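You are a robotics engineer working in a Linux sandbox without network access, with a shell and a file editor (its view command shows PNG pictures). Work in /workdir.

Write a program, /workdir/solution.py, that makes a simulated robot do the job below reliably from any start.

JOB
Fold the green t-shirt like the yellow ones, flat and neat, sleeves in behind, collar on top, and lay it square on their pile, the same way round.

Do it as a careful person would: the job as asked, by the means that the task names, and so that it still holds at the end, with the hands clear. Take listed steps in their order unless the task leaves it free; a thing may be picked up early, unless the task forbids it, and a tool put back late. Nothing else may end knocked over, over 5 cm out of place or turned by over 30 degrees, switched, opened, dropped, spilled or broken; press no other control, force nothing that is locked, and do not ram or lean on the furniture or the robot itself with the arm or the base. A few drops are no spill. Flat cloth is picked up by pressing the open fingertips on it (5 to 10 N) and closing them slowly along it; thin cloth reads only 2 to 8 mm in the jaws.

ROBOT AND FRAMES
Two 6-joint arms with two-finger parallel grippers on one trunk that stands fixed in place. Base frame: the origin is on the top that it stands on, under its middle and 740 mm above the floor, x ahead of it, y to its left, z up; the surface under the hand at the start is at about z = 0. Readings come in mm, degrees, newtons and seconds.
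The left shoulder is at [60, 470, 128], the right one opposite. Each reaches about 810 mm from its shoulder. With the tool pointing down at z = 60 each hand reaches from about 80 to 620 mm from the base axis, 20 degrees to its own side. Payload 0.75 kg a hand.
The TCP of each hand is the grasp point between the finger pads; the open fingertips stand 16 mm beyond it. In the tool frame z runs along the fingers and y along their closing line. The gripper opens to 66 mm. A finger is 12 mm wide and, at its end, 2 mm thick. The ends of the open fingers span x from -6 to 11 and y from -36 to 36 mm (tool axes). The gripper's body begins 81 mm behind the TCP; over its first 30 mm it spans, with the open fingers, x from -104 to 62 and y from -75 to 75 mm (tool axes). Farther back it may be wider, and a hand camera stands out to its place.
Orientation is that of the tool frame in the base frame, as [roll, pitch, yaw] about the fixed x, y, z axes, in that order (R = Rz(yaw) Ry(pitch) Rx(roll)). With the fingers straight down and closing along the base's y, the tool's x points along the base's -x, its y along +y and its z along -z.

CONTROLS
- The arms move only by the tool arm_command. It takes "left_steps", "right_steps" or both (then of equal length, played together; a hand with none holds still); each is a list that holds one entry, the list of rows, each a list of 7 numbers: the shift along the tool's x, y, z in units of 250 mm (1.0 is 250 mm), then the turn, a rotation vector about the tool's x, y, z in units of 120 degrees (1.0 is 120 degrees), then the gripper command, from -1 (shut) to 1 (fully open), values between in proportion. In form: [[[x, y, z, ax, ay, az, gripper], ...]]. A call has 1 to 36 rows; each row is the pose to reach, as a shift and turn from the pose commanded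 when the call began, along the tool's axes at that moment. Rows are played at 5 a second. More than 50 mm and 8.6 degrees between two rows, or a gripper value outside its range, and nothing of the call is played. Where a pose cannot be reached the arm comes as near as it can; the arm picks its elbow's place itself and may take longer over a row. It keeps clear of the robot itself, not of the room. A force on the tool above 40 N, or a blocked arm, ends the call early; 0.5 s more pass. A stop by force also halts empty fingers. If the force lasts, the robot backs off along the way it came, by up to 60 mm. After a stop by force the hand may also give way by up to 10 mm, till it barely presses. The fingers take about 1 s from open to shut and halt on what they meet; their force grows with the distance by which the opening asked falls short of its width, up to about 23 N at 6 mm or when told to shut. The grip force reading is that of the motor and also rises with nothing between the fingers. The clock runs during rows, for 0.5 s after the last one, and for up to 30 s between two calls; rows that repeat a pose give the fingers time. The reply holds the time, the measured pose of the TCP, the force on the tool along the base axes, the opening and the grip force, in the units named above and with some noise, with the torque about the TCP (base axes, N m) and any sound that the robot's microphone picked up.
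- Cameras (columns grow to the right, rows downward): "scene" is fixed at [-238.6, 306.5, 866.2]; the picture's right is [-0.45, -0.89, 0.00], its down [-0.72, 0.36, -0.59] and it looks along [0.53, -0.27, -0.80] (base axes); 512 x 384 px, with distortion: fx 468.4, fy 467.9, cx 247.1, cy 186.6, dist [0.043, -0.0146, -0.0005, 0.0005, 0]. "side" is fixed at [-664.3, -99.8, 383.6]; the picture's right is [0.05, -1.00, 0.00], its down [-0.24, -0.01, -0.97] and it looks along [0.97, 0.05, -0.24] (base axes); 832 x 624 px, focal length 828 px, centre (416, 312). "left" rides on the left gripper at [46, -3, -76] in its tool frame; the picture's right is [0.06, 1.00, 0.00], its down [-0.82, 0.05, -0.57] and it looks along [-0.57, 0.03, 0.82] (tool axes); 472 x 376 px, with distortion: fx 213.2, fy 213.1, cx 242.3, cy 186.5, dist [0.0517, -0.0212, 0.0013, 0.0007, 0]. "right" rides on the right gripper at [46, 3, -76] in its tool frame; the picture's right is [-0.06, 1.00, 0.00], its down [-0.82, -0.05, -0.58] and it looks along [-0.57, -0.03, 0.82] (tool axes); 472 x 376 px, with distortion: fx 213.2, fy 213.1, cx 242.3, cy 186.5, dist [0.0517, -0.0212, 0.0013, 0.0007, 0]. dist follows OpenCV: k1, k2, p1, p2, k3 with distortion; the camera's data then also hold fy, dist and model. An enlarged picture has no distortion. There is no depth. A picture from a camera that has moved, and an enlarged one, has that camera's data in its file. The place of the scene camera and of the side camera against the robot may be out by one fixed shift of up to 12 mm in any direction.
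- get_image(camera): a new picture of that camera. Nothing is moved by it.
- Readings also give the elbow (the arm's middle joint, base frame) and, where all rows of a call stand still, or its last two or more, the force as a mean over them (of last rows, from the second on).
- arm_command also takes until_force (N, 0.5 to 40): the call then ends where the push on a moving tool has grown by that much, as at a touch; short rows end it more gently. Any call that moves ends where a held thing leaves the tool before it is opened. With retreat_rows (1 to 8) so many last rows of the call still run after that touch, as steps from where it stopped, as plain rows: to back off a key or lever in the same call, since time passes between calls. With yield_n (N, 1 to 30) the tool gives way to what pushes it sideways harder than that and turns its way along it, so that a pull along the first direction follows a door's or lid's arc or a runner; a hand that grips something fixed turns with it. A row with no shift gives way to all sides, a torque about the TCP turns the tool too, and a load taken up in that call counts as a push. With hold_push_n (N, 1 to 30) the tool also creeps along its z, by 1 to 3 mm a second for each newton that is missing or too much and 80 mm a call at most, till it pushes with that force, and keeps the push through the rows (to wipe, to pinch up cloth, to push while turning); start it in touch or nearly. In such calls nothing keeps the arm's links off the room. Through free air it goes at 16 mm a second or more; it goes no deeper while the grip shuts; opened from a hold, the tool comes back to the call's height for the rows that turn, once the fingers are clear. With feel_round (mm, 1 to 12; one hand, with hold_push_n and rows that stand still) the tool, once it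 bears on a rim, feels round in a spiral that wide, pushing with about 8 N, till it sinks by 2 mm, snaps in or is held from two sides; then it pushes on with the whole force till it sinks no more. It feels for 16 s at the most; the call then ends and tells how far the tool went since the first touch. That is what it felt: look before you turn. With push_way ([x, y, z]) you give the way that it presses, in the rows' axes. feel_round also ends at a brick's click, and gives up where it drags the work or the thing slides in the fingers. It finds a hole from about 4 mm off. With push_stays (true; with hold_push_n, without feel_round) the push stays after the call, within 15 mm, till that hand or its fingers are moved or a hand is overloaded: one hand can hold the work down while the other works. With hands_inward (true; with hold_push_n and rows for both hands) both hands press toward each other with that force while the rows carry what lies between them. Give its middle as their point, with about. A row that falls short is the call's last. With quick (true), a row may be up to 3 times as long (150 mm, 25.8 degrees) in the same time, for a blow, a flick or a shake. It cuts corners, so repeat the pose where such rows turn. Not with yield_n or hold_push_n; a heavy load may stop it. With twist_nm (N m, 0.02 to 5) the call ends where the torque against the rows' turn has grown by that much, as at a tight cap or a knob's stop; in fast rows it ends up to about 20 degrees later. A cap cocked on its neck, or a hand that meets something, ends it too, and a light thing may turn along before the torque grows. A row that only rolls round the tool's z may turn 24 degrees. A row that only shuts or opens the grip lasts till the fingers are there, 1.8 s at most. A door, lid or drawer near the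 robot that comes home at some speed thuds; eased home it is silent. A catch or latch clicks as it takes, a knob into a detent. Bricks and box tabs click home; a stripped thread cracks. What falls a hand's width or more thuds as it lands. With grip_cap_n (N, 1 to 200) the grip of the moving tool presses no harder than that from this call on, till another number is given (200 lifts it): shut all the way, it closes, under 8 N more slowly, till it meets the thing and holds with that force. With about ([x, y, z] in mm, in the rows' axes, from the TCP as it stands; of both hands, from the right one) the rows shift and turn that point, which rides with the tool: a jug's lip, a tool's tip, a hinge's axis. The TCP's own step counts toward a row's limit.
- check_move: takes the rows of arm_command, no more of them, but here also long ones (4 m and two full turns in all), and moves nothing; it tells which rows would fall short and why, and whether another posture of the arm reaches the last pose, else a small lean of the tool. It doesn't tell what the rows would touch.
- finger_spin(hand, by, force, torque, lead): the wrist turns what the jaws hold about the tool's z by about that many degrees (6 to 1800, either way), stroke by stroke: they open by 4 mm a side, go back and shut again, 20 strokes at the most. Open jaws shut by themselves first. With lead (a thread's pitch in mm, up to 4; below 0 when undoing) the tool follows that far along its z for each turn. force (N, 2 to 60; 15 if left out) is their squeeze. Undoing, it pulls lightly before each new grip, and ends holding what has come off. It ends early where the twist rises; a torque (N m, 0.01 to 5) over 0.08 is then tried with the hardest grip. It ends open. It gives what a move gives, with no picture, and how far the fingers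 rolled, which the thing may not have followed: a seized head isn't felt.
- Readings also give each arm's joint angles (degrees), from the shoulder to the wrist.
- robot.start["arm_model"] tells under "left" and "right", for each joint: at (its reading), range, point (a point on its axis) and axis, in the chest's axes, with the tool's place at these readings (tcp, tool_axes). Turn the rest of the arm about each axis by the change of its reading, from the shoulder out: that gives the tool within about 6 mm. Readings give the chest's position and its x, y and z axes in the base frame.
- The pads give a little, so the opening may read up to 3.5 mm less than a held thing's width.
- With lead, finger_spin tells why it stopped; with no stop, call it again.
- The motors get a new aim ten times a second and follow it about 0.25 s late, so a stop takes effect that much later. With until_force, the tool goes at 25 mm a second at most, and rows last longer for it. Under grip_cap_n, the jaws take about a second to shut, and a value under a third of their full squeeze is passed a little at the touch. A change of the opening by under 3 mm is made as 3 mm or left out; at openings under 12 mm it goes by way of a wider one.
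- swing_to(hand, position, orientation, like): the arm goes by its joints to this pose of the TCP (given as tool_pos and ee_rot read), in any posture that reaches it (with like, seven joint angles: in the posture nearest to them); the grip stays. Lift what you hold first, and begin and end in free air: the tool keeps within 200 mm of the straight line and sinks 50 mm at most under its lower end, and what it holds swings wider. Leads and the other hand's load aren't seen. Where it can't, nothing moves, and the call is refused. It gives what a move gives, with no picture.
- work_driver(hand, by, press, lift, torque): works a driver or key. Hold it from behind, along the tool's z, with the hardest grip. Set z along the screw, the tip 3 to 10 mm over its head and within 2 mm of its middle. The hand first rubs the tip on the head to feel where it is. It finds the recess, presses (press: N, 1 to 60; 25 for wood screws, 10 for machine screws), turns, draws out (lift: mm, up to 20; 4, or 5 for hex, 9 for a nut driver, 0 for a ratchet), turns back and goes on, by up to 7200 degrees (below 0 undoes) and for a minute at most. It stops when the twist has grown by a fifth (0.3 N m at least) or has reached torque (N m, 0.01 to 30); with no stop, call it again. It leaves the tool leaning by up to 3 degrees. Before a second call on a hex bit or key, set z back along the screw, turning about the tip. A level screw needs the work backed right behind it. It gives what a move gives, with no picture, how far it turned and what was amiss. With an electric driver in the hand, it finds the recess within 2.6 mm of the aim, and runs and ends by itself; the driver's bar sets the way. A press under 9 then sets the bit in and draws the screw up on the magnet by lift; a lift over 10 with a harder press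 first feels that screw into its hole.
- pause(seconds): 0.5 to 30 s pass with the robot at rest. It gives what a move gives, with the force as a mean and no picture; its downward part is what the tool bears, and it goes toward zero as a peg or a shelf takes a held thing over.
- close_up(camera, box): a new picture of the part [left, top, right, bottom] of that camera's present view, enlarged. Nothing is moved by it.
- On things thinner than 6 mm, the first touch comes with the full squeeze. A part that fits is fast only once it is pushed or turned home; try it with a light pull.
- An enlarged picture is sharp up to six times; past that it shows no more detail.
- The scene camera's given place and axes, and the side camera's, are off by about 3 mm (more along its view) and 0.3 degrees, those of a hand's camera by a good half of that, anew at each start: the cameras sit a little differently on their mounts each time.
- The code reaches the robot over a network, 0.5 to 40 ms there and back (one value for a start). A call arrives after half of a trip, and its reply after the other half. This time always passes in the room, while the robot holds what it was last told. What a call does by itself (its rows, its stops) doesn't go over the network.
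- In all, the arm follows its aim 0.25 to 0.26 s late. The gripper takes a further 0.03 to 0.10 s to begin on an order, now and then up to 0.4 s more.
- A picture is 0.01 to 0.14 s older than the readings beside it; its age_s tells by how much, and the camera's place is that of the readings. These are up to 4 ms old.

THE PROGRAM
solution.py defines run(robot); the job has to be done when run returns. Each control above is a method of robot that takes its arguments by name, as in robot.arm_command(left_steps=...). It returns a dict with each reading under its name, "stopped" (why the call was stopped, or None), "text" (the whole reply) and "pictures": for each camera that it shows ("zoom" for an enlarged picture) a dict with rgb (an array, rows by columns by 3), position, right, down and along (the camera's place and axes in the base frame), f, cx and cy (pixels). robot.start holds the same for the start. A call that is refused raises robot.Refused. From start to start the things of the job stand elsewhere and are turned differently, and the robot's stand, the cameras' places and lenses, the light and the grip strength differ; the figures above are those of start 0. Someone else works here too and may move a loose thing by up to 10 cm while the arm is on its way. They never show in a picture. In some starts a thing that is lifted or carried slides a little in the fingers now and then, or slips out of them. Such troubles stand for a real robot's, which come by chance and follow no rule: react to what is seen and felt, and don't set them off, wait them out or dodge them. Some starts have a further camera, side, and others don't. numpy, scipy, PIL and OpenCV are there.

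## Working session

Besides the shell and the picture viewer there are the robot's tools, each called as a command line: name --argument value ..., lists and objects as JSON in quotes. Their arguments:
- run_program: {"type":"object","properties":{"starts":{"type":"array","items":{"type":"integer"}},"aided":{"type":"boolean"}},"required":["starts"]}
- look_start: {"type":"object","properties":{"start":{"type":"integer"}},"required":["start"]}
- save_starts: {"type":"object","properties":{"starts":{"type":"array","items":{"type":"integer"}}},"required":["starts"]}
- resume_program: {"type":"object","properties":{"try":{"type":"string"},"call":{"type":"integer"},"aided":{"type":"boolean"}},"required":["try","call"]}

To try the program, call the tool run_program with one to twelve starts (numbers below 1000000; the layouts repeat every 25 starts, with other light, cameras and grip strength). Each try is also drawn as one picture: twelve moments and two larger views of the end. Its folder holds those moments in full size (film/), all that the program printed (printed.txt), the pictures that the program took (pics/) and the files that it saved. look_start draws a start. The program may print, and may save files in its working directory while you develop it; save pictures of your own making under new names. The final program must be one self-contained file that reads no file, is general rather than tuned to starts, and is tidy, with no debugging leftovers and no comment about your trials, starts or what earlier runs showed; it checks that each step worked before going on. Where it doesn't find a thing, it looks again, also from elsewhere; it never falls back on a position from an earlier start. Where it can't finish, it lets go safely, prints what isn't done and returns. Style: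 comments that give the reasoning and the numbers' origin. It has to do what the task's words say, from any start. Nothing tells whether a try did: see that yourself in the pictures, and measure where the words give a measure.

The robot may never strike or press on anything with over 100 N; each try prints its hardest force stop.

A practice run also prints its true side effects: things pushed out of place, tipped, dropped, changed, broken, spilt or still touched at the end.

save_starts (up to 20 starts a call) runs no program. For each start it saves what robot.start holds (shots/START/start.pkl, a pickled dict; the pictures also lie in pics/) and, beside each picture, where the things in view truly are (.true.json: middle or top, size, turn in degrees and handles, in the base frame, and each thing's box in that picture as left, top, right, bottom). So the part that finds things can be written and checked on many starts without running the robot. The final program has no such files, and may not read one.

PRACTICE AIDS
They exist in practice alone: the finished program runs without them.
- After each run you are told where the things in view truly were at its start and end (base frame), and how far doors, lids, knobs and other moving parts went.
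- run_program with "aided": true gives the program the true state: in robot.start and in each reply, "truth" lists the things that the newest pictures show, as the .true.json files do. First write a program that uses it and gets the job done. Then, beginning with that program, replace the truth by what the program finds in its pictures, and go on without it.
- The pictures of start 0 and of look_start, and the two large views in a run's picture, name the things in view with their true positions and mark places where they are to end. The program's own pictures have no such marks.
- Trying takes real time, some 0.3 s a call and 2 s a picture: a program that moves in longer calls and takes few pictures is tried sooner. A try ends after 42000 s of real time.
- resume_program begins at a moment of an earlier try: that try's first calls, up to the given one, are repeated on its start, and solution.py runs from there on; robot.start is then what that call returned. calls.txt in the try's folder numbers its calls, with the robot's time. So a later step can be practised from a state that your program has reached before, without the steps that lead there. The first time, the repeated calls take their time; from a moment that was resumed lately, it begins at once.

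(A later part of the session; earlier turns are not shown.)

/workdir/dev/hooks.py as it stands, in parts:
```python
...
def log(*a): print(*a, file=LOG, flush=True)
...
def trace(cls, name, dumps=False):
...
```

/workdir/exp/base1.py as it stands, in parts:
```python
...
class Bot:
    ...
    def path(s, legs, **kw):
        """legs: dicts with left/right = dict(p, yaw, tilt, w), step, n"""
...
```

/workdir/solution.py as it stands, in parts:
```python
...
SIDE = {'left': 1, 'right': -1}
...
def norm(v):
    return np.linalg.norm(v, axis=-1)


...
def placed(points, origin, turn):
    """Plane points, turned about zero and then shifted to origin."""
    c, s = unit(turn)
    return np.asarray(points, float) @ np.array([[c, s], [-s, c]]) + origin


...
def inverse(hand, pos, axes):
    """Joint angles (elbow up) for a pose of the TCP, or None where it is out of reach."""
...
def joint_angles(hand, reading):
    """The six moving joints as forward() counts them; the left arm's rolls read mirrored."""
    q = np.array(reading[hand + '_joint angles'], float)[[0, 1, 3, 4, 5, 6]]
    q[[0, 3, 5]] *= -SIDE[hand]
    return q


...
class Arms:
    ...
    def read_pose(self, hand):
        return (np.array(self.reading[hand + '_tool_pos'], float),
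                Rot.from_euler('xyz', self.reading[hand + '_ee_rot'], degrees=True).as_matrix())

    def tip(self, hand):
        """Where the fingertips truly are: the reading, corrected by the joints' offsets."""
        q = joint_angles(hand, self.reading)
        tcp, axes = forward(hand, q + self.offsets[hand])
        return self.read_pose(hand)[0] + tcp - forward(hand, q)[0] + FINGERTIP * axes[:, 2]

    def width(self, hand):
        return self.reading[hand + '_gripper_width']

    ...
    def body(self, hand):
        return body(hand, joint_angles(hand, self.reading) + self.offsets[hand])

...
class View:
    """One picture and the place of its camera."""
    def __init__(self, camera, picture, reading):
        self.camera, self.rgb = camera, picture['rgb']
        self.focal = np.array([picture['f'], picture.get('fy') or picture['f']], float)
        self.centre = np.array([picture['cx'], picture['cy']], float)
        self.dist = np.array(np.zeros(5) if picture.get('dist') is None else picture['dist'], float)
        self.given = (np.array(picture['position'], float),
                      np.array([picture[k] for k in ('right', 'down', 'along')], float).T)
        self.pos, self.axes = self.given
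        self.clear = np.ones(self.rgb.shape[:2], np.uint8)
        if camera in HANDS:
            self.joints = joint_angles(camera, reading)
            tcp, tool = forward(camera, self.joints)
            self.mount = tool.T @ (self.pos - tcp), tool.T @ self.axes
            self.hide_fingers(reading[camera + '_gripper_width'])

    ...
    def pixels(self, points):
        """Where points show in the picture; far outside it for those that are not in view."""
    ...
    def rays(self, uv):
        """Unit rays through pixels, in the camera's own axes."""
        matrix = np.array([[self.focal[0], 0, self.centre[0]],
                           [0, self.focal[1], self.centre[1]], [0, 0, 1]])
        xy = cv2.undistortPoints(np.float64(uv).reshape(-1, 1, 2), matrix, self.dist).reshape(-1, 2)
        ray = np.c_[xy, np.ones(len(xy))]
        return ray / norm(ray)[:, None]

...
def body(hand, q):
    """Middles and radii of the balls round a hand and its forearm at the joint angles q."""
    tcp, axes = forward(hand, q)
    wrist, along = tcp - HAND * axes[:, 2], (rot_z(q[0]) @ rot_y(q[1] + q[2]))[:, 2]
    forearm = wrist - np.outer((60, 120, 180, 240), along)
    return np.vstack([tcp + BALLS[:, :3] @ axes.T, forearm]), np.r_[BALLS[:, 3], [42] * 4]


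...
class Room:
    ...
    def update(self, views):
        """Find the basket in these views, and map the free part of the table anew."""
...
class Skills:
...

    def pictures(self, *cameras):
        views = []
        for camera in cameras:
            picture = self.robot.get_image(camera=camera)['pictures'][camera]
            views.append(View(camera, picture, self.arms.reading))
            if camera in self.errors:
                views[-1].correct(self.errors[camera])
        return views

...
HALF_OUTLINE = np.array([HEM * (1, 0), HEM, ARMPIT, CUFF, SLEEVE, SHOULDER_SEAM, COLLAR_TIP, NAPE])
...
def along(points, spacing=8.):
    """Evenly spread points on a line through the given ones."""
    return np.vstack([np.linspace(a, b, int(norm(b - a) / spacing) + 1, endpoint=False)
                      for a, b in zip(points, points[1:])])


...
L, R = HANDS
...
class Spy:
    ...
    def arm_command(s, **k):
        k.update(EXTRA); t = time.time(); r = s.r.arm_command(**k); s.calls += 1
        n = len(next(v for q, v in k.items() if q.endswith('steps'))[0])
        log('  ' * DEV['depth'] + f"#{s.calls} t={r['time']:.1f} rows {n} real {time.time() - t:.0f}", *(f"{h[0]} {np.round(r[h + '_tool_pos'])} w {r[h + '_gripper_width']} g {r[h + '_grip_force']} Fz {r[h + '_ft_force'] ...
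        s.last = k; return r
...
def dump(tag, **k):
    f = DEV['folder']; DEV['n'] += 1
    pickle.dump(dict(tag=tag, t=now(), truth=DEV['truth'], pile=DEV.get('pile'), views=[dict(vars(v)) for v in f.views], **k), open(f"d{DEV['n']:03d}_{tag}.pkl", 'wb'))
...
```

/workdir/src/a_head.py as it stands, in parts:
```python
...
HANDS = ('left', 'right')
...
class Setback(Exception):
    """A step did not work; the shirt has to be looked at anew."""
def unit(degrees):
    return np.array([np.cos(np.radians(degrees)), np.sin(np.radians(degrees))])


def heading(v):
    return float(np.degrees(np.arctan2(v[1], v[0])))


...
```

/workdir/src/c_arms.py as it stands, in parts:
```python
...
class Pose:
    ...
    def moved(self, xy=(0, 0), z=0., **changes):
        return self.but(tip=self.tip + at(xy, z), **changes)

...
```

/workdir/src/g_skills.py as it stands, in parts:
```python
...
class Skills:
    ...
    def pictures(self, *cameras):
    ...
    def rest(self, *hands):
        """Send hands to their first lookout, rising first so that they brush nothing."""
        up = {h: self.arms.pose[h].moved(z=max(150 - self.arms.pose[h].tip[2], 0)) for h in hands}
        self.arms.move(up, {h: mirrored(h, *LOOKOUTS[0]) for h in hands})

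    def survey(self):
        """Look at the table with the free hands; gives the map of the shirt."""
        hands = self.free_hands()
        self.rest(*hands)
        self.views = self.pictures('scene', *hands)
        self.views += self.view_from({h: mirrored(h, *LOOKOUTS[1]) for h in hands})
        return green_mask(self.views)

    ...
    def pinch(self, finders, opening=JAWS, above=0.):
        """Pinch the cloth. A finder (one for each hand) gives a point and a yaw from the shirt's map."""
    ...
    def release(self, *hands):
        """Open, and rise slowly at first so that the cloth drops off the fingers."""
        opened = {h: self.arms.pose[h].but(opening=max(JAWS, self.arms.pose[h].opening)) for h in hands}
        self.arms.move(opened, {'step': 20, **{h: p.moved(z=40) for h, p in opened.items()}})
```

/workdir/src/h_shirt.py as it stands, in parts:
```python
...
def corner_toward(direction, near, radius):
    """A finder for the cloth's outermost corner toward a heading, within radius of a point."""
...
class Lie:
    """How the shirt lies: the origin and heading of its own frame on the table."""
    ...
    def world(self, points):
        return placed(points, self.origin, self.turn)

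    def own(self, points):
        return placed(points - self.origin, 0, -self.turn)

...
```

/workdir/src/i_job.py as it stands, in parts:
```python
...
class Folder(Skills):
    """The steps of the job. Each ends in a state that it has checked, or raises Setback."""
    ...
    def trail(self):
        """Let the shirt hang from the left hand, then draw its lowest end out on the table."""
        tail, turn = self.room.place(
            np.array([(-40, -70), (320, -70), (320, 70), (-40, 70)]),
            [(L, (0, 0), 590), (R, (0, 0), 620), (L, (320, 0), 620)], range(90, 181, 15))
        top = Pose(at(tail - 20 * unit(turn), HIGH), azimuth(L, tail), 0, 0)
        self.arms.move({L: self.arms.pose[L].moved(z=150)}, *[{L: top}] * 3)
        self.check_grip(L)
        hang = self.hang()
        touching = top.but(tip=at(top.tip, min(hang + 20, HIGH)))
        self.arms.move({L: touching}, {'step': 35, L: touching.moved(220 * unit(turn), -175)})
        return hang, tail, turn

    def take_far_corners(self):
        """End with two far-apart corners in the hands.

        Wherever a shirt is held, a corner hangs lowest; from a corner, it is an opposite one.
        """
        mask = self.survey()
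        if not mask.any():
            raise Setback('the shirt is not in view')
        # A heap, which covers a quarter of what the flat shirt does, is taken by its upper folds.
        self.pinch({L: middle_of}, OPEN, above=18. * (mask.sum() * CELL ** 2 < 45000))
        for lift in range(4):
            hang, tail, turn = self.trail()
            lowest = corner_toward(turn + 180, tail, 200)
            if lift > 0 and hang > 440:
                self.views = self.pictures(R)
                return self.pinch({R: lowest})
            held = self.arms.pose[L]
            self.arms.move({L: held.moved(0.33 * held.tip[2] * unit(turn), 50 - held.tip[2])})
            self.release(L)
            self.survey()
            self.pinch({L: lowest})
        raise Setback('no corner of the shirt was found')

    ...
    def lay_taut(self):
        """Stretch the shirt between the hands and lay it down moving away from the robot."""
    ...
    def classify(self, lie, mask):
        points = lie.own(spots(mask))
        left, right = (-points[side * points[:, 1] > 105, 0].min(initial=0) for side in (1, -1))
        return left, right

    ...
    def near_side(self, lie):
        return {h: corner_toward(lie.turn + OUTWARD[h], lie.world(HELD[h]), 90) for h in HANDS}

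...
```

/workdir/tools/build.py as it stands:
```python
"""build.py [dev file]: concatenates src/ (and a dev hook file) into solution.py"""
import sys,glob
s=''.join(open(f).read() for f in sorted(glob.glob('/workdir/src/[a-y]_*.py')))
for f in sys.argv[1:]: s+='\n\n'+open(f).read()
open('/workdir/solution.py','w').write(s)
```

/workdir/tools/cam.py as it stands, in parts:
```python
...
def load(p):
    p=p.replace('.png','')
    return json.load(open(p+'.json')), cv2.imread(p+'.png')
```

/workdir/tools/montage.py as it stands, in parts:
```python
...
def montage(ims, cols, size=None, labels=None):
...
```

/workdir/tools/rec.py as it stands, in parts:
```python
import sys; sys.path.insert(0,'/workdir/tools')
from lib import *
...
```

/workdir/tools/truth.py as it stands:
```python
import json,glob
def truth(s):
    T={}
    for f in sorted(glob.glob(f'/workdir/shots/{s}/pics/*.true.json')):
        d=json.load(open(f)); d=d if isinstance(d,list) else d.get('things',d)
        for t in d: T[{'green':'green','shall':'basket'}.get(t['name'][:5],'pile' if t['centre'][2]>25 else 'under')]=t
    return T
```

```bash
cd /workdir && cat > tools/sim.py <<'EOF'
"""Cheap stand-in world (one-layer cloth, no self-contact, ideal arms) for logic tests: sim.py START [seed]"""
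import sys, os, pickle, time, importlib.util, shutil, numpy as np, cv2
sys.path.insert(0,'/workdir/tools')
from truth import truth
from scipy.spatial import Delaunay
from scipy import sparse
from scipy.spatial.transform import Rotation as Rot
S=int(sys.argv[1]); SEED=int(sys.argv[2]) if len(sys.argv)>2 else 0
d=f'/tmp/sim/{SEED}_start{S}'; shutil.rmtree(d,ignore_errors=True); os.makedirs(d); os.chdir(d)
sp=importlib.util.spec_from_file_location('sol','/workdir/solution.py');M=importlib.util.module_from_spec(sp);sp.loader.exec_module(M)
M.calibrate=lambda views,wall:({v.camera:np.zeros(12 if v.camera in M.HANDS else 6) for v in views},999)
rng=np.random.default_rng(SEED+S*100); T=truth(S); TP=T.get('pile') or dict(centre=[58,-198],yaw=-68)
PC,PH=np.array(TP['centre'][:2],float),TP['yaw']+90; BK=np.array(T['basket']['centre'][:2]); FARX=BK[0]+180; MU=float(os.environ.get('MU',.5))
class Cloth:
    def __init__(s):
        out=np.vstack([M.HALF_OUTLINE[1:],(M.HALF_OUTLINE[1:-1]*[1,-1])[::-1]]); rim=M.along(np.vstack([out,out[:1]]),19); c=np.float32(out)
        g=np.array([(i*16.5,(j+.5*(i%2))*19) for i in range(32) for j in range(-16,17)]); g=g[[cv2.pointPolygonTest(c,tuple(map(float,p)),True)>9 for p in g]]
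        P=s.P=np.vstack([rim,g]); t=Delaunay(P).simplices; ar=lambda t:((P[t[:,1]]-P[t[:,0]])*(P[t[:,2]]-P[t[:,0]])[:,::-1]*[1,-1]).sum(1)/2
        t=t[[cv2.pointPolygonTest(c,tuple(map(float,p)),True)>1 for p in P[t].mean(1)]]; s.tri=t; A=abs(ar(t)); n=len(P); E={}
        for k,(a,b,c_) in enumerate(t):
            for i,j,o in((a,b,c_),(b,c_,a),(c_,a,b)): E.setdefault((min(i,j),max(i,j)),[]).append((o,k))
        e=np.array(list(E)); s.D=sparse.csr_matrix((np.tile([1.,-1],len(e)),(np.repeat(np.arange(len(e)),2),e.ravel())),(len(e),n)); s.DT=s.D.T.tocsr(); s.L=np.linalg.norm(s.D@P,axis=1)
        K=sparse.lil_matrix((n,n))
        for (i,j),os_ in E.items():
            if len(os_)==2:
                idx=[i,j,os_[0][0],os_[1][0]]; w=np.linalg.svd(np.c_[P[idx],np.ones(4)].T)[2][-1]; w=w/abs(w[2])*s.L[0]/(2*A[os_[0][1]]/np.linalg.norm(P[i]-P[j]))/s.L[0]
                K[np.ix_(idx,idx)]+=np.outer(w,w)*((P[i]-P[j])**2).sum()/(A[os_[0][1]]+A[os_[1][1]])*2
        s.K=K.tocsr()*9810*20**3*(A.sum()/n)**-1    # per unit node mass; bending length 20 mm
        s.k=9e5; s.x=np.c_[P,np.full(n,2.)]; s.v=0*s.x; s.pins={}; s.calm=0
        s.corner=[int(np.linalg.norm(P-p,axis=1).argmin()) for p in(M.HEM,M.HEM*[1,-1],M.SLEEVE*[1,-1],M.SLEEVE,M.NAPE)]
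    def ground(s):
        q=M.placed(s.x[:,:2]-PC,0,-PH); inside=np.minimum(110-abs(q[:,0]),90-abs(q[:,1])); return 2+np.clip(inside*2+20,0,38)
    def run(s,T,a,b):
        if not s.pins and s.calm>2: return
        dt=5e-4; n=int(T/dt); x,v=s.x,s.v; x0=x.copy()
        P=[(i,a[h][0]+loc@a[h][1].T,b[h][0]+loc@b[h][1].T) for h,(i,loc) in s.pins.items()]
        for k in range(n):
            if k%10==0: g=s.ground()
            dd=s.D@x; l=np.sqrt(np.einsum('ij,ij->i',dd,dd))+1e-6; w=s.k*(s.L/l-1); w[w>0]*=.3
            f=s.DT@(dd*w[:,None]-(s.D@v)*60)-s.K@x; f[:,2]-=9810; v+=dt*f; v*=1-dt*3
            push=np.clip((g-x[:,2])/dt,None,150)-v[:,2]; c=push>0
            if c.any():
                vt=v[c,:2]; sp=np.sqrt((vt*vt).sum(1))+1e-9; v[c,:2]=vt*np.maximum(1-MU*push[c]/sp,0)[:,None]; v[c,2]+=push[c]
            for i,p,q in P: v[i]=(p+(q-p)*(k+1)/n-x[i])/dt*.2
            x+=dt*v
        s.calm=s.calm+1 if abs(x-x0).max()<.5 and not s.pins else 0
class Refused(Exception): pass
class Robot:
    Refused=Refused
    def __init__(s):
        s.st=pickle.load(open(f'/workdir/shots/{S}/start.pkl','rb')); s.t=0; s.w={h:66. for h in M.HANDS}; s.c=c=Cloth(); s.frames=[]
        s.pose={h:(np.array(s.st[h+'_tool_pos']),Rot.from_euler('xyz',s.st[h+'_ee_rot'],degrees=True).as_matrix()) for h in M.HANDS}
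        s.mount={h:(s.pose[h][1].T@(s.st['pictures'][h]['position']-s.pose[h][0]),s.pose[h][1].T@np.array([s.st['pictures'][h][k] for k in('right','down','along')]).T) for h in M.HANDS}
        c.x[:,:2]=M.placed((c.P-[220,0])*[1,rng.choice([-1,1])],[1000,1000],rng.uniform(0,360)); i=int(np.linalg.norm(c.P-[rng.uniform(150,260),rng.uniform(-70,70)],axis=1).argmin()); c.pins['x']=([i],np.zeros((1,3))); p=c.x[i].copy(); I=np.eye(3)
        for dz,tt in((420,1.5),(0,1),(-380,1.5)): q=p+[0,0,dz]; c.run(tt,{'x':(p,I)},{'x':(q,I)}); p=q
        c.pins={}; c.x[:,:2]+=T['green']['centre'][:2]-c.x[:,:2].mean(0); c.run(.3,0,0)
        s.start=s.reading(); s.start['pictures']={k:s.picture(k) for k in('scene','left','right')}
    def reading(s):
        r=dict(time=s.t,stopped=None,text=''); x=s.c.x
        for h in M.HANDS:
            p,R=s.pose[h]; q=M.inverse(h,p,R); q[[0,3,5]]*=-M.SIDE[h]
            r.update({h+'_tool_pos':p.copy(),h+'_ee_rot':Rot.from_matrix(R).as_euler('xyz',degrees=True),h+'_gripper_width':3. if h in s.c.pins else round(s.w[h]),h+'_grip_force':0,h+'_ft_force':[0,0,0],h+'_joint angles':[q[0],q[1],0,*q[2:]]})
        r['truth']=[dict(name='green',centre=x.mean(0),own_corners=x[s.c.corner[:4]].copy(),neck=x[s.c.corner[4]].copy(),top_z=round(x[:,2].max()))]
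        return r
    def arm_command(s,**k):
        hs=[h for h in M.HANDS if h+'_steps' in k]; n=len(k[hs[0]+'_steps'][0]); assert 1<=n<=36; p0=dict(s.pose); s.cmd=getattr(s,'cmd',dict(s.pose)); p0=dict(s.cmd)
        for i in range(n):
            a=dict(s.pose); T=.2
            for h in hs:
                r=np.array(k[h+'_steps'][0][i]); p=p0[h][0]+p0[h][1]@r[:3]*250; R=p0[h][1]@Rot.from_rotvec(r[3:6]*120,degrees=True).as_matrix()
                assert np.linalg.norm(p-s.cmd[h][0])<=50 and np.degrees(Rot.from_matrix(R@s.cmd[h][1].T).magnitude())<=8.6 and abs(r[6])<=1
                s.cmd[h]=(p,R); tip=p+16*R[:,2]; s.pose[h]=(p+[0,0,max(0,3-tip[2])],R); w=(r[6]+1)*33
                if w!=s.w[h] and np.linalg.norm(p-a[h][0])<9: T=.6
                if w==0 and s.w[h]>0:
                    dist=np.linalg.norm((s.c.x-tip)*[1,1,.4],axis=1); idx=np.argsort(dist)[:4]; idx=idx[dist[idx]<15]
                    if len(idx): s.c.pins[h]=(idx,(s.c.x[idx]-s.pose[h][0])@R*[.7,.5,0]+[0,0,14])
                if w>0: s.c.pins.pop(h,None)
                s.w[h]=w
            s.c.run(T,a,s.pose); s.t+=T
        s.c.run(.5,s.pose,s.pose); s.t+=.5
        if s.c.calm<3: s.frames.append(s.top())
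        return s.reading()
    def picture(s,cam):
        pic=dict(s.st['pictures'][cam])
        if cam in M.HANDS:
            p,R=s.pose[cam]; A=R@s.mount[cam][1]; pic.update(position=p+R@s.mount[cam][0],right=A[:,0],down=A[:,1],along=A[:,2])
        v=M.View(cam,pic,s.reading()); H,W=pic['rgb'].shape[:2]
        if not hasattr(s,'rays'): s.rays={}
        if cam not in s.rays: s.rays[cam]=v.rays(np.mgrid[:H,:W][::-1].reshape(2,-1).T)
        ray=s.rays[cam]@v.axes.T; hit=lambda z:np.where(ray[:,2:]<-1e-3,v.pos[:2]+ray[:,:2]*((z-v.pos[2])/np.minimum(ray[:,2:],-1e-3)),9999)
        im=np.tile(np.uint8([140,80,60]),(H*W,1)); t=hit(0); im[(t[:,0]<FARX)&(t[:,0]>FARX-770)&(abs(t[:,1])<620)]=(215,160,90)
        for z in(20,45,70): im[(abs(hit(z)-BK)<[120,155]).all(1)]=(200,185,165)
        for z in(10,25,38): q=M.placed(hit(z)-PC,0,-PH); on=(abs(q)<[110,90]).all(1); im[on]=(215,182,80)
        im[on&(abs(np.hypot(q[:,0]-100,q[:,1])-52)<6)]=(180,143,60); im=im.reshape(H,W,3)
        uv=v.pixels(s.c.x)[s.c.tri]
        for tr in uv[(uv>-999).all((1,2))]: cv2.fillConvexPoly(im,np.int32(tr*16),(60,125,75),shift=4)
        im[cv2.erode(1-v.clear,np.ones((9,9),np.uint8))>0]=25; pic['rgb']=im; return pic
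    def get_image(s,camera): r=s.reading(); r['pictures']={camera:s.picture(camera)}; return r
    def top(s):
        im=np.full((400,400,3),60,np.uint8); px=lambda p:np.int32((np.array([480,730])-np.asarray(p)[...,1::-1])/2.3)
        cv2.line(im,tuple(px([FARX,500])),tuple(px([FARX,-500])),(0,0,200)); cv2.circle(im,tuple(px([0,0])),20,(0,0,0),-1)
        cv2.fillPoly(im,[px(M.placed([[110,90],[-110,90],[-110,-90],[110,-90]],PC,PH))],(60,180,200)); cv2.rectangle(im,tuple(px(BK-[120,155])),tuple(px(BK+[120,155])),(200,200,200),-1)
        X=s.c.x[s.c.tri]; nz=np.cross(X[:,1]-X[:,0],X[:,2]-X[:,0]); nz=nz[:,2]/np.linalg.norm(nz,axis=1); cnt=np.zeros((400,400),np.uint8)
        for k in np.argsort(X[...,2].mean(1)): z=X[k,:,2].mean(); cv2.fillConvexPoly(im,px(X[k]),(int(60+z*.35),int(110+60*abs(nz[k])),20) if nz[k]>0 else (int(60+z*.35),int(110+60*abs(nz[k])),140))
        for i,k in enumerate(s.c.corner): cv2.putText(im,'HHSSn'[i],tuple(px(s.c.x[k])+[-4,4]),0,.4,(255,255,255))
        for h in M.HANDS:
            q=M.inverse(h,*s.pose[h])
            for c_,r in zip(*M.body(h,q)): cv2.circle(im,tuple(px(c_)),int(r/2.3),(0,0,0),1)
        cv2.putText(im,f'{s.t:.0f} '+'/'.join(getattr(M,'STACK',[])[-2:]),(3,392),0,.42,(255,255,255)); return im
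r=Robot(); t=time.time()
try: M.run(r)
finally:
    from montage import montage
    F=[f for i,f in enumerate(r.frames)]
    cv2.imwrite('film.png',montage(F,10,(200,200))); pickle.dump(F,open('frames.pkl','wb'))
    q=M.placed(r.c.x[:,:2]-PC,0,-PH); print(S,SEED,'robot s',round(r.t),'real',round(time.time()-t),'extent on pile',q.min(0).round(),q.max(0).round(),'neck',q[r.c.corner[4]].round(),'hems',q[r.c.corner[:2]].round().tolist())
EOF
export OMP_NUM_THREADS=1 OPENBLAS_NUM_THREADS=1; timeout 500 python3 tools/sim.py 6; cut -c1-200 /tmp/sim/0_start6/log.txt | grep -v '^ *#' | head -120
```

```text
Setback: the corners of the shirt could not be told apart
Setback: the way of a hand is not free
6 0 robot s 209 real 94 extent on pile [ 292. -223.] [541. 276.] neck [318.  33.] hems [[394.0, 276.0], [400.0, 153.0]]
> get_bearings () t=0 real=2
> take_far_corners () t=17 real=13
  > survey () t=17 real=13
  < survey area 30544
  > pinch ({left:fn},66.0) t=20 real=15
    > poses_for ({left:([142. 178.  18.],-74.2)},66.0) t=20 real=15
    < poses_for {left:P([142. 178.  18.],y-74,l0)}
    > poses_for ({left:([145. 180.  18.],-73.7)},66.0) t=22 real=16
    < poses_for {left:P([145. 180.  18.],y-74,l0)}
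    SNAP 3 pinch corners [[200, 183, 2], [78, 189, 2], [103, 210, 2], [155, 249, 2]] neck [194, 128, 14] open None top 81
  > trail () t=27 real=17
    SNAP 5 trail corners [[365, 6, 341], [266, 11, 499], [359, 0, 288], [333, 40, 258]] neck [397, -56, 296] open None top 558
    > hang () t=32 real=19
    < hang 288.0
    SNAP 6 trail corners [[306, 116, 2], [204, 231, 64], [340, 72, 2], [310, 45, 2]] neck [408, 49, 9] open None top 155
  < trail (288.0,[330.   5.],120)
  > release (left) t=38 real=21
    SNAP 7 release corners [[338, 118, 2], [300, 216, 2], [320, 96, 2], [302, 42, 2]] neck [388, 41, 32] open None top 76
  > survey () t=40 real=22
  < survey area 39100
  > pinch ({left:fn}) t=43 real=23
    > poses_for ({left:([368.  15.   0.],-59.8)},40.0) t=43 real=23
    < poses_for {left:P([368.  15.   0.],y-60,l0)}
    > poses_for ({left:([363.  21.   0.],-65.2)},40.0) t=45 real=24
    < poses_for {left:P([363.  21.   0.],y-65,l0)}
    SNAP 9 pinch corners [[340, 119, 2], [300, 235, 2], [320, 96, 2], [302, 42, 2]] neck [392, 45, 34] open None top 76
  > trail () t=50 real=25
    SNAP 11 trail corners [[368, 46, 116], [311, -22, 89], [330, -58, 236], [277, 5, 332]] neck [331, -41, 498] open None top 539
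    > hang () t=55 real=26
    < hang 456.0
    SNAP 12 trail corners [[351, 138, 2], [306, 9, 2], [244, 124, 4], [168, 206, 98]] neck [235, 153, 265] open None top 303
  < trail (456.0,[330.   5.],120)
  > pinch ({right:fn}) t=59 real=28
    > poses_for ({right:([276.   5.   0.],-53.7)},40.0) t=59 real=28
    < poses_for {right:P([276.   5.   0.],y126,l0)}
    > poses_for ({right:([270.   0.   0.],-59.9)},40.0) t=61 real=29
    < poses_for {right:P([270.   0.   0.],y120,l0)}
    SNAP 13 pinch corners [[351, 138, 2], [300, 6, 42], [288, 145, 6], [161, 201, 99]] neck [250, 164, 265] open None top 303
> take_one_side () t=66 real=32
  > lay_taut () t=66 real=32
    > landing ({left:[585. 240.],right:[ 585. -245.]},15) t=66 real=32
      > poses_for ({left:([585. 240.  15.],-72.6),right:([ 585. -245.   15.],107.3)},0) t=66 real=32
      < poses_for {left:P([585. 240.  15.],y-73,l0),right:P([ 585. -245.   15.],y107,l0)}
    < landing {left:P([585. 240.  15.],y-73,l0),right:P([ 585. -245.   15.],y107,l0)}
    > lift_both ({left:P([200. 240. 385.],y-73,l0),right:P([ 200. -245.  385.],y107,l0)}) t=66 real=32
      SNAP 15 lift_both corners [[198, -134, 167], [225, -249, 371], [202, 33, 165], [191, 201, 182]] neck [196, 219, 345] open None top 400
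    SNAP 16 lay_taut corners [[408, -129, 2], [611, -248, 2], [417, 27, 2], [424, 196, 2]] neck [584, 201, 15] open None top 35
  < lay_taut Lie([585.  -2.],0.0)
  > release (left) t=73 real=36
    SNAP 17 release corners [[395, -166, 2], [608, -254, 2], [414, -11, 2], [464, 188, 2]] neck [620, 151, 2] open None top 44
  > survey () t=75 real=36
  < survey area 74425
  > classify (Lie([585.  -2.],0.0),area 74425) t=78 real=39
  < classify (120.0,190.0)
  SETBACK the corners of the shirt could not be told apart
> let_go () t=78 real=39
  > release (right) t=79 real=39
    SNAP 20 release corners [[394, -165, 2], [613, -272, 2], [414, -11, 2], [464, 188, 2]] neck [620, 151, 2] open None top 32
> take_far_corners () t=83 real=40
  > survey () t=83 real=40
  < survey area 75412
  > pinch ({left:fn},66.0) t=85 real=41
    > poses_for ({left:([532. -28.   0.],-46.5)},66.0) t=85 real=42
    < poses_for {left:P([532. -28.   0.],y-46,l30)}
    > poses_for ({left:([538. -28.   0.],-46.2)},66.0) t=88 real=43
    < poses_for {left:P([538. -28.   0.],y-46,l30)}
    SNAP 22 pinch corners [[395, -155, 2], [613, -270, 2], [422, -32, 2], [464, 183, 2]] neck [611, 149, 2] open None top 41
  > trail () t=93 real=44
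    SNAP 24 trail corners [[335, 46, 361], [318, -27, 275], [340, -41, 431], [316, 29, 321]] neck [336, 15, 362] open None top 545
    > hang () t=97 real=46
    < hang 249.0
    SNAP 25 trail corners [[223, 124, 2], [358, -1, 2], [246, 135, 2], [293, 74, 2]] neck [284, 93, 2] open None top 107
  < trail (249.0,[330.   5.],120)
  > release (left) t=103 real=48
    SNAP 26 release corners [[222, 125, 2], [356, 7, 2], [246, 139, 2], [291, 72, 2]] neck [285, 95, 2] open None top 56
  > survey () t=104 real=49
  < survey area 30581
  > pinch ({left:fn}) t=107 real=50
    > poses_for ({left:([355.  25.   0.],-73.0)},40.0) t=107 real=51
    < poses_for {left:P([355.  25.   0.],y-73,l0)}
    > poses_for ({left:([353.  26.   0.],-74.2)},40.0) t=110 real=51
    < poses_for {left:P([353.  26.   0.],y-74,l0)}
    SNAP 28 pinch corners [[222, 125, 2], [352, 11, 46], [245, 140, 2], [291, 72, 2]] neck [286, 95, 2] open None top 55
  > trail () t=115 real=53
    SNAP 30 trail corners [[328, -60, 302], [339, -25, 555], [311, -113, 162], [283, 14, 48]] neck [380, -22, 105] open None top 555
    > hang () t=119 real=55
    < hang 474.0
    SNAP 31 trail corners [[196, 154, 73], [229, 161, 321], [262, -2, 2], [266, 30, 2]] neck [313, 81, 2] open None top 323
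  < trail (474.0,[330.   5.],120)
  > pinch ({right:fn}) t=123 real=57
    > poses_for ({right:([247.   8.   0.],-46.8)},40.0) t=123 real=57
    < poses_for {right:P([247.   8.   0.],y133,l0)}
    > poses_for ({right:([248.   9.   0.],-44.0)},40.0) t=125 real=59
    < poses_for {right:P([248.   9.   0.],y136,l0)}
    SNAP 32 pinch corners [[195, 160, 73], [229, 161, 322], [264, -1, 40], [266, 30, 2]] neck [313, 81, 2] open None top 324
> take_one_side () t=131 real=62
  > lay_taut () t=131 real=62
    > landing ({left:[585. 240.],right:[ 585. -245.]},15) t=131 real=62
      > poses_for ({left:([585. 240.  15.],-66.0),right:([ 585. -245.   15.],129.8)},0) t=131 real=62
      < poses_for {left:P([585. 240.  15.],y-66,l0),right:P([ 585. -245.   15.],y130,l0)}
    < landing {left:P([585. 240.  15.],y-66,l0),right:P([ 585. -245.   15.],y130,l0)}
    > lift_both ({left:P([200. 240. 385.],y-66,l0),right:P([ 200. -245.  385.],y130,l0)}) t=131 real=62
      SNAP 34 lift_both corners [[184, 219, 125], [202, 221, 391], [214, -257, 390], [205, -13, 2]] neck [190, -158, 185] open None top 401
    SNAP 35 lay_taut corners [[347, 235, 4], [591, 220, 21], [599, -257, 14], [196, -28, 2]] neck [404, -182, 2] open None top 36
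  < lay_taut Lie([585.  -2.],0.0)
  > release (left) t=138 real=66
    SNAP 36 release corners [[506, 173, 2], [716, -22, 2], [600, -256, 17], [195, -24, 2]] neck [343, -242, 2] open None top 39
  > survey () t=139 real=67
  < survey area 135488
  > classify (Lie([585.  -2.],0.0),area 135488) t=143 real=70
  < classify (145.0,352.5)
  > pinch ({left:fn}) t=143 real=70
    > poses_for ({left:([ 304. -208.    0.],-130.7)},40.0) t=143 real=70
    < poses_for {left:P([ 304. -208.    0.],y-86,l40)}
    > poses_for ({left:([ 305. -207.    0.],-131.5)},40.0) t=146 real=72
    < poses_for {left:P([ 305. -207.    0.],y-86,l40)}
    SNAP 39 pinch corners [[504, 173, 2], [716, -20, 2], [600, -256, 16], [196, -27, 2]] neck [341, -243, 27] open None top 41
> spread () t=151 real=75
  > lay_flat () t=151 real=75
    > landing ({left:[534.  41.],right:[ 562. -284.]},60) t=151 real=76
```

```bash
cd /workdir && python3 - <<'EOF'
p='src/i_job.py'; s=open(p).read()
s=s.replace("touching.moved(220 * unit(turn), -175)","touching.moved(265 * unit(turn), -175)")
s=s.replace("held.moved(0.33 * held.tip[2] * unit(turn), 50 - held.tip[2])","held.moved(0.2 * held.tip[2] * unit(turn), 50 - held.tip[2])")
open(p,'w').write(s)
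p='tools/sim.py'; s=open(p).read()
s=s.replace("s.k=9e5","s.k=2.2e6").replace("dt=5e-4","dt=4e-4").replace("(s.D@v)*60","(s.D@v)*100")
open(p,'w').write(s)
EOF
cat > dev/aided1.py <<'EOF'
# ---- truth-aided corner choice
def true_corners(): return np.array(DEV['truth']['own_corners'], float)
def held_corner(xyz):
    d = norm(true_corners() - xyz); return int(d.argmin()), d.min()
def true_finder(k):
    C = true_corners(); out = heading(C[k, :2] - np.array(DEV['truth']['centre'][:2]))
    return corner_toward(out, C[k, :2], 45)
def take_one_side(self):
    for _ in range(3):
        lie = self.lay_taut(); self.pictures('scene')
        (kl, dl), (kr, dr) = (held_corner(self.arms.tip(h)) for h in HANDS); log('HELD', kl, round(dl), kr, round(dr))
        self.release(L); mask = self.survey(); self.classify(lie, mask); C = true_corners()
        for h in HANDS:
            try: log('NEAR', h, corner_toward(lie.turn + 180 - 40 * SIDE[h], lie.world((-300, SIDE[h] * 130)), 150)(mask), np.round(lie.own(C[:, :2])).tolist())
            except Setback: pass
        if dr > 60: raise Setback('right hand holds no corner')
        if kr < 2: return self.pinch({L: true_finder(3 - kr)})
        other = 5 - kr
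        if kl != other or dl > 60:
            self.pinch({L: true_finder(other)}); continue
        self.release(R); self.rest(R)
        return self.pinch({L: true_finder(other), R: true_finder(3 - other)})
    raise Setback('no side')
Folder.take_one_side = take_one_side; trace(Folder, 'take_one_side')
EOF
python3 tools/build.py dev/hooks.py dev/aided1.py; export OMP_NUM_THREADS=1 OPENBLAS_NUM_THREADS=1; (timeout 500 python3 tools/sim.py 6 1 & timeout 500 python3 tools/sim.py 3 1; wait); grep -B8 SETBACK /tmp/sim/1_start{3,6}/log.txt | cut -c1-250; cp /tmp/sim/1_start6/film.png view/a.png
```

```text
Setback: the shirt is not where it was
Setback: the shoulders of the shirt are not where they should be
3 1 robot s 186 real 101 extent on pile [222. -69.] [493. 314.] neck [360. 259.] hems [[246.0, 46.0], [450.0, -31.0]]
Setback: a corner of the shirt is not where it should be
Setback: a corner of the shirt is not where it should be
6 1 robot s 217 real 121 extent on pile [ 251. -599.] [ 529. -190.] neck [ 430. -213.] hems [[251.0, -560.0], [529.0, -569.0]]
/tmp/sim/1_start3/log.txt-    #52 t=44.1 rows 4 real 0 l [380. 246. 365.] w 66 g 0 Fz 0 r [ 380. -246.  365.] w 66 g 0 Fz 0 
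/tmp/sim/1_start3/log.txt-  < survey area 36669
/tmp/sim/1_start3/log.txt-  > pinch ({left:fn}) t=44 real=29
/tmp/sim/1_start3/log.txt-    > poses_for ({left:([206.  17.   0.],-68.6)},40.0) t=44 real=29
/tmp/sim/1_start3/log.txt-    < poses_for {left:P([206.  17.   0.],y-69,l0)}
/tmp/sim/1_start3/log.txt-    #55 t=46.4 rows 9 real 0 l [206.  17. 146.] w 66 g 0 Fz 0 
/tmp/sim/1_start3/log.txt-    > poses_for ({left:([302.  70.   0.],-26.1)},40.0) t=46 real=30
/tmp/sim/1_start3/log.txt-    < poses_for {left:P([302.  70.   0.],y-26,l0)}
/tmp/sim/1_start3/log.txt:    SETBACK the shirt is not where it was
--
/tmp/sim/1_start3/log.txt-  < survey area 55125
/tmp/sim/1_start3/log.txt-< fold_near_side Lie([ 441. -411.],86.2)
/tmp/sim/1_start3/log.txt-> stack (Lie([ 441. -411.],86.2)) t=179 real=104
/tmp/sim/1_start3/log.txt-  > find_pile () t=179 real=104
/tmp/sim/1_start3/log.txt-    #184 t=181.0 rows 9 real 0 r [  61. -313.  318.] w 66 g 0 Fz 0 
/tmp/sim/1_start3/log.txt-    #186 t=182.3 rows 4 real 0 r [  62. -213.  318.] w 66 g 0 Fz 0 
/tmp/sim/1_start3/log.txt-    #189 t=184.6 rows 9 real 0 r [ 380. -300.  346.] w 66 g 0 Fz 0 
/tmp/sim/1_start3/log.txt-  > pinch ({left:fn,right:fn}) t=185 real=105
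/tmp/sim/1_start3/log.txt:    SETBACK the shoulders of the shirt are not where they should be
--
/tmp/sim/1_start6/log.txt-    < survey area 86800
/tmp/sim/1_start6/log.txt-    #131 t=128.7 rows 8 real 0 l [446.  83. 150.] w 66 g 0 Fz 0 
/tmp/sim/1_start6/log.txt-  < inspect_flat (Lie([ 497. -313.],96.7),abs50/90/max [  2.  76. 110.])
/tmp/sim/1_start6/log.txt-  > lies_well (Lie([ 497. -313.],96.7),abs50/90/max [  2.  76. 110.]) t=129 real=81
/tmp/sim/1_start6/log.txt-  < lies_well True
/tmp/sim/1_start6/log.txt-< spread Lie([ 497. -313.],96.7)
/tmp/sim/1_start6/log.txt-> fold_near_side (Lie([ 497. -313.],96.7)) t=129 real=81
/tmp/sim/1_start6/log.txt-  > pinch ({left:fn,right:fn}) t=129 real=81
/tmp/sim/1_start6/log.txt:    SETBACK a corner of the shirt is not where it should be
--
/tmp/sim/1_start6/log.txt-  < survey area 58131
/tmp/sim/1_start6/log.txt-  > classify (Lie([585.  -2.],0.0),area 58131) t=212 real=124
/tmp/sim/1_start6/log.txt-  < classify (-0.0,72.5)
/tmp/sim/1_start6/log.txt-  > release (right) t=212 real=124
/tmp/sim/1_start6/log.txt-    #214 t=213.5 rows 3 real 1 r [ 585. -245.   71.] w 40 g 0 Fz 0 
/tmp/sim/1_start6/log.txt-    SNAP 61 release corners [[561, -632, 2], [820, -532, 2], [594, -251, 2], [515, -427, 2]] neck [590, -243, 11] open None top 53
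/tmp/sim/1_start6/log.txt-  #216 t=216.2 rows 11 real 0 r [ 380. -300.  346.] w 66 g 0 Fz 0 
/tmp/sim/1_start6/log.txt-  > pinch ({left:fn,right:fn}) t=216 real=125
/tmp/sim/1_start6/log.txt:    SETBACK a corner of the shirt is not where it should be
```

View /workdir/view/a.png

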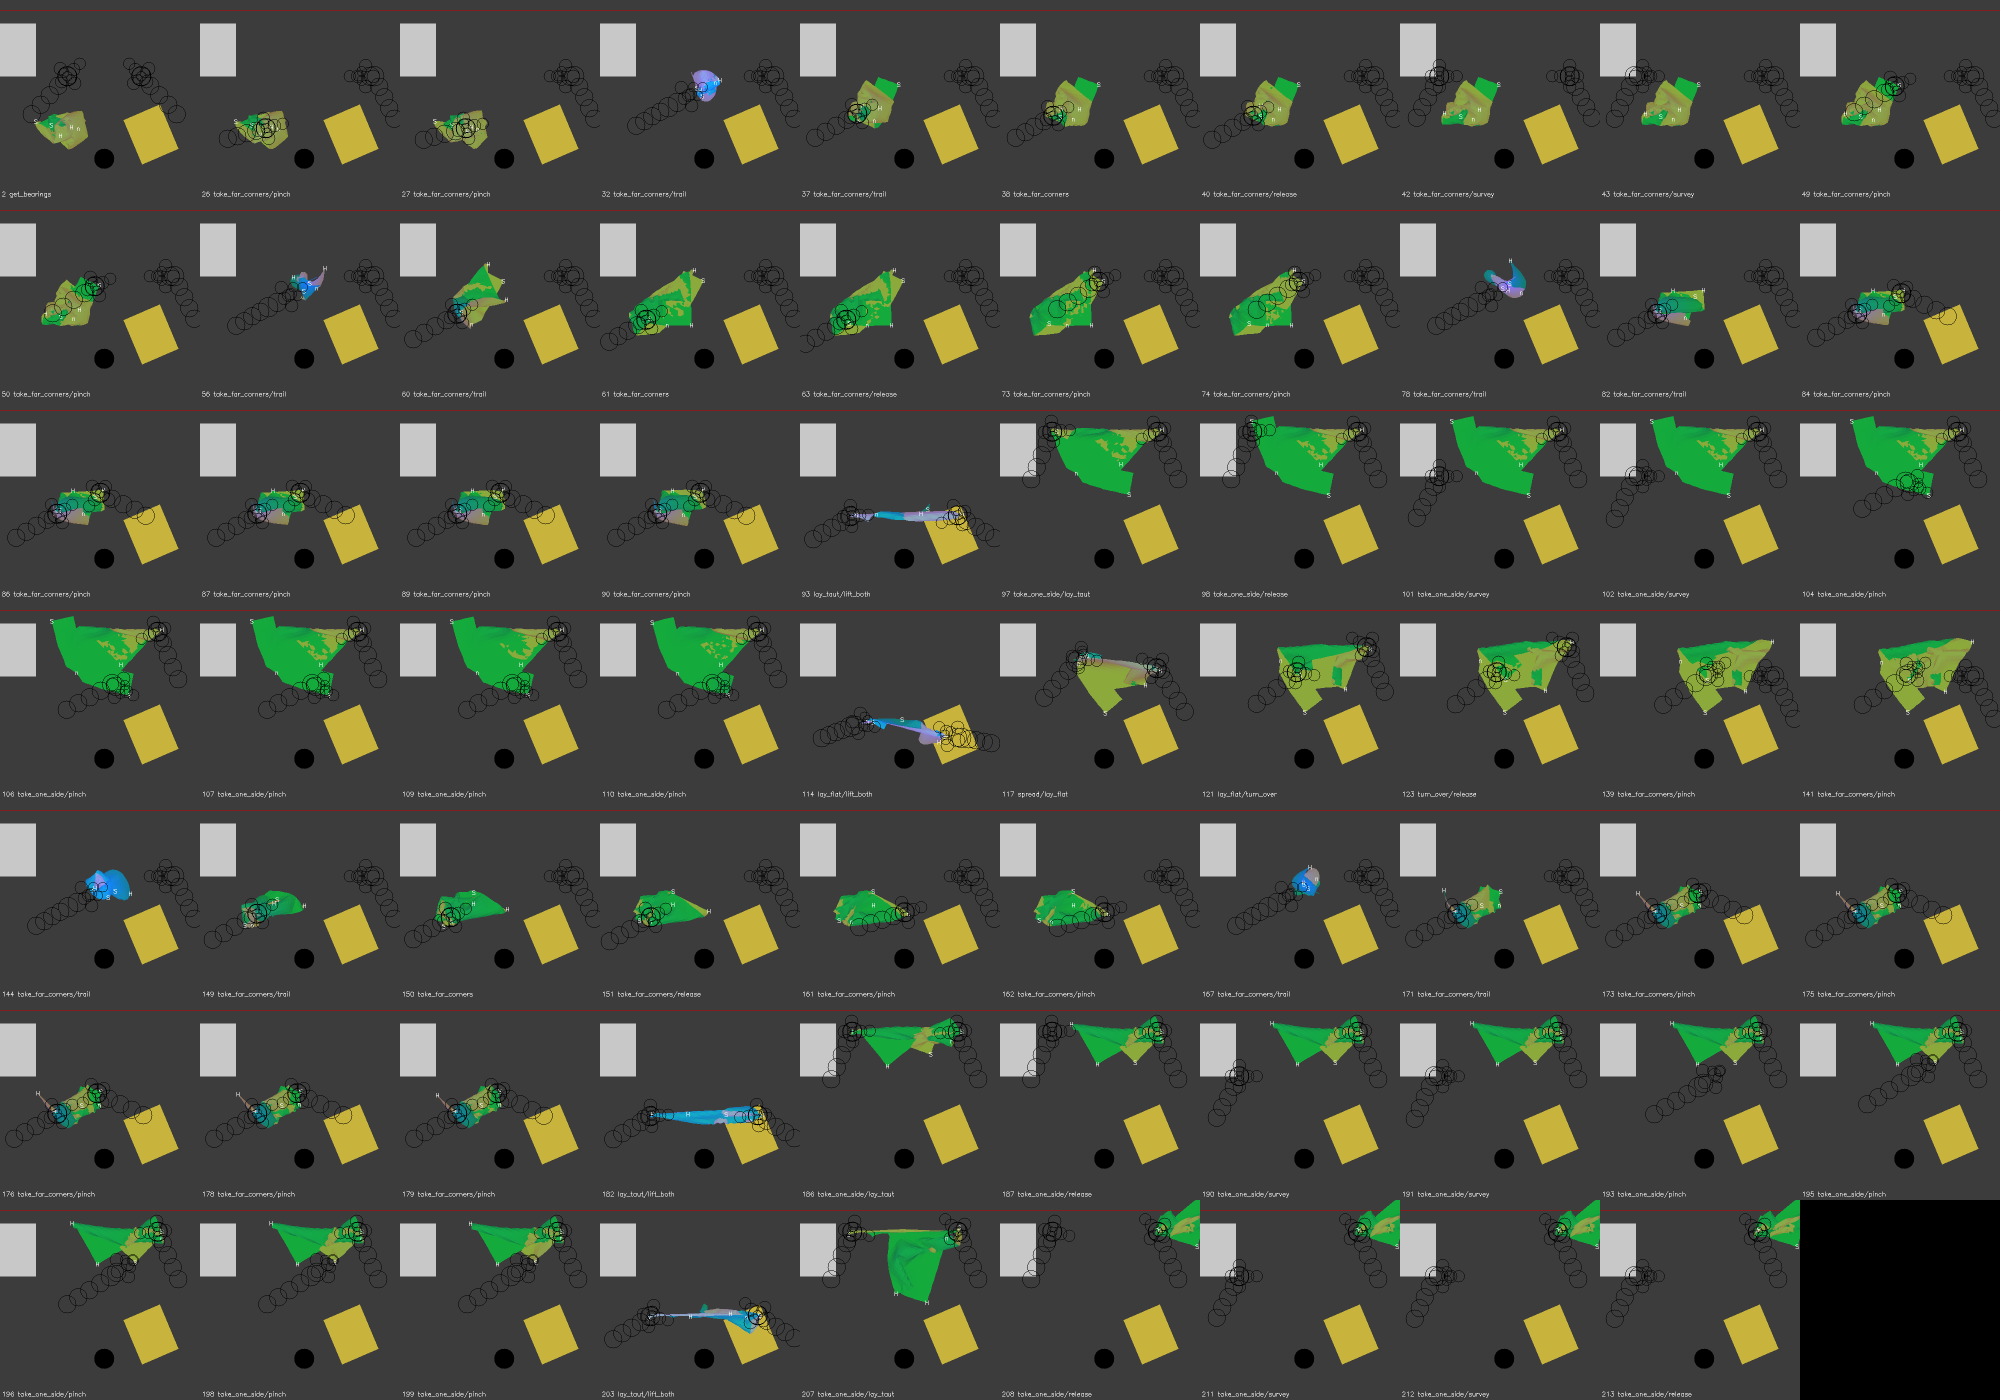

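```bash
cd /workdir && python3 - <<'EOF'
p='tools/sim.py'; s=open(p).read()
s=s.replace("""r=Robot(); t=time.time()
try: M.run(r)
""","""r=Robot(); t=time.time()
if os.environ.get('FLAT'):
    def flat(f):
        lie=M.Lie(np.array([400.,-230]),95); r.c.x[:,:2]=lie.world(r.c.P); r.c.x[:,2]=r.c.ground(); r.c.v*=0
        M.DEV['folder']=f; f.survey(); f.pinch(f.near_side(lie))
    M.Folder.take_far_corners=flat; M.Folder.take_one_side=lambda f:0; M.ATTEMPTS=1
try: M.run(r)
""")
s=s.replace("cv2.imwrite('film.png',montage(F,10,(200,200)))","cv2.imwrite('film.png',montage(F,10,(200,200)) if len(F)>30 else montage(F,6,(330,330)))")
open(p,'w').write(s)
EOF
export OMP_NUM_THREADS=1 OPENBLAS_NUM_THREADS=1; (FLAT=1 timeout 500 python3 tools/sim.py 6 1 & FLAT=1 timeout 500 python3 tools/sim.py 3 1; wait); grep -B8 SETBACK /tmp/sim/1_start{3,6}/log.txt | cut -c1-250; cp /tmp/sim/1_start6/film.png view/a.png
```

```text
Setback: the shoulders of the shirt are not where they should be
6 1 robot s 71 real 42 extent on pile [ 210. -247.] [503. 203.] neck [429. 179.] hems [[325.0, -235.0], [247.0, -216.0]]
Setback: the shoulders of the shirt are not where they should be
3 1 robot s 71 real 43 extent on pile [196. -37.] [413. 415.] neck [248. 394.] hems [[371.0, -15.0], [305.0, -37.0]]
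/tmp/sim/1_start3/log.txt-  < survey area 61750
/tmp/sim/1_start3/log.txt-< fold_near_side Lie([ 382. -333.],86.8)
/tmp/sim/1_start3/log.txt-> stack (Lie([ 382. -333.],86.8)) t=63 real=45
/tmp/sim/1_start3/log.txt-  > find_pile () t=63 real=45
/tmp/sim/1_start3/log.txt-    #77 t=65.6 rows 9 real 0 r [  61. -313.  318.] w 66 g 0 Fz 0 
/tmp/sim/1_start3/log.txt-    #79 t=66.9 rows 4 real 0 r [  62. -213.  318.] w 66 g 0 Fz 0 
/tmp/sim/1_start3/log.txt-    #82 t=69.2 rows 9 real 0 r [ 380. -300.  346.] w 66 g 0 Fz 0 
/tmp/sim/1_start3/log.txt-  > pinch ({left:fn,right:fn}) t=69 real=46
/tmp/sim/1_start3/log.txt:    SETBACK the shoulders of the shirt are not where they should be
--
/tmp/sim/1_start6/log.txt-  < survey area 63200
/tmp/sim/1_start6/log.txt-< fold_near_side Lie([ 465. -303.],91.6)
/tmp/sim/1_start6/log.txt-> stack (Lie([ 465. -303.],91.6)) t=64 real=45
/tmp/sim/1_start6/log.txt-  > find_pile () t=64 real=45
/tmp/sim/1_start6/log.txt-    #77 t=66.0 rows 8 real 0 r [  96. -287.  318.] w 66 g 0 Fz 0 
/tmp/sim/1_start6/log.txt-    #79 t=67.3 rows 4 real 0 r [ 115. -189.  318.] w 66 g 0 Fz 0 
/tmp/sim/1_start6/log.txt-    #82 t=69.4 rows 8 real 0 r [ 380. -300.  346.] w 66 g 0 Fz 0 
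/tmp/sim/1_start6/log.txt-  > pinch ({left:fn,right:fn}) t=69 real=46
/tmp/sim/1_start6/log.txt:    SETBACK the shoulders of the shirt are not where they should be
```

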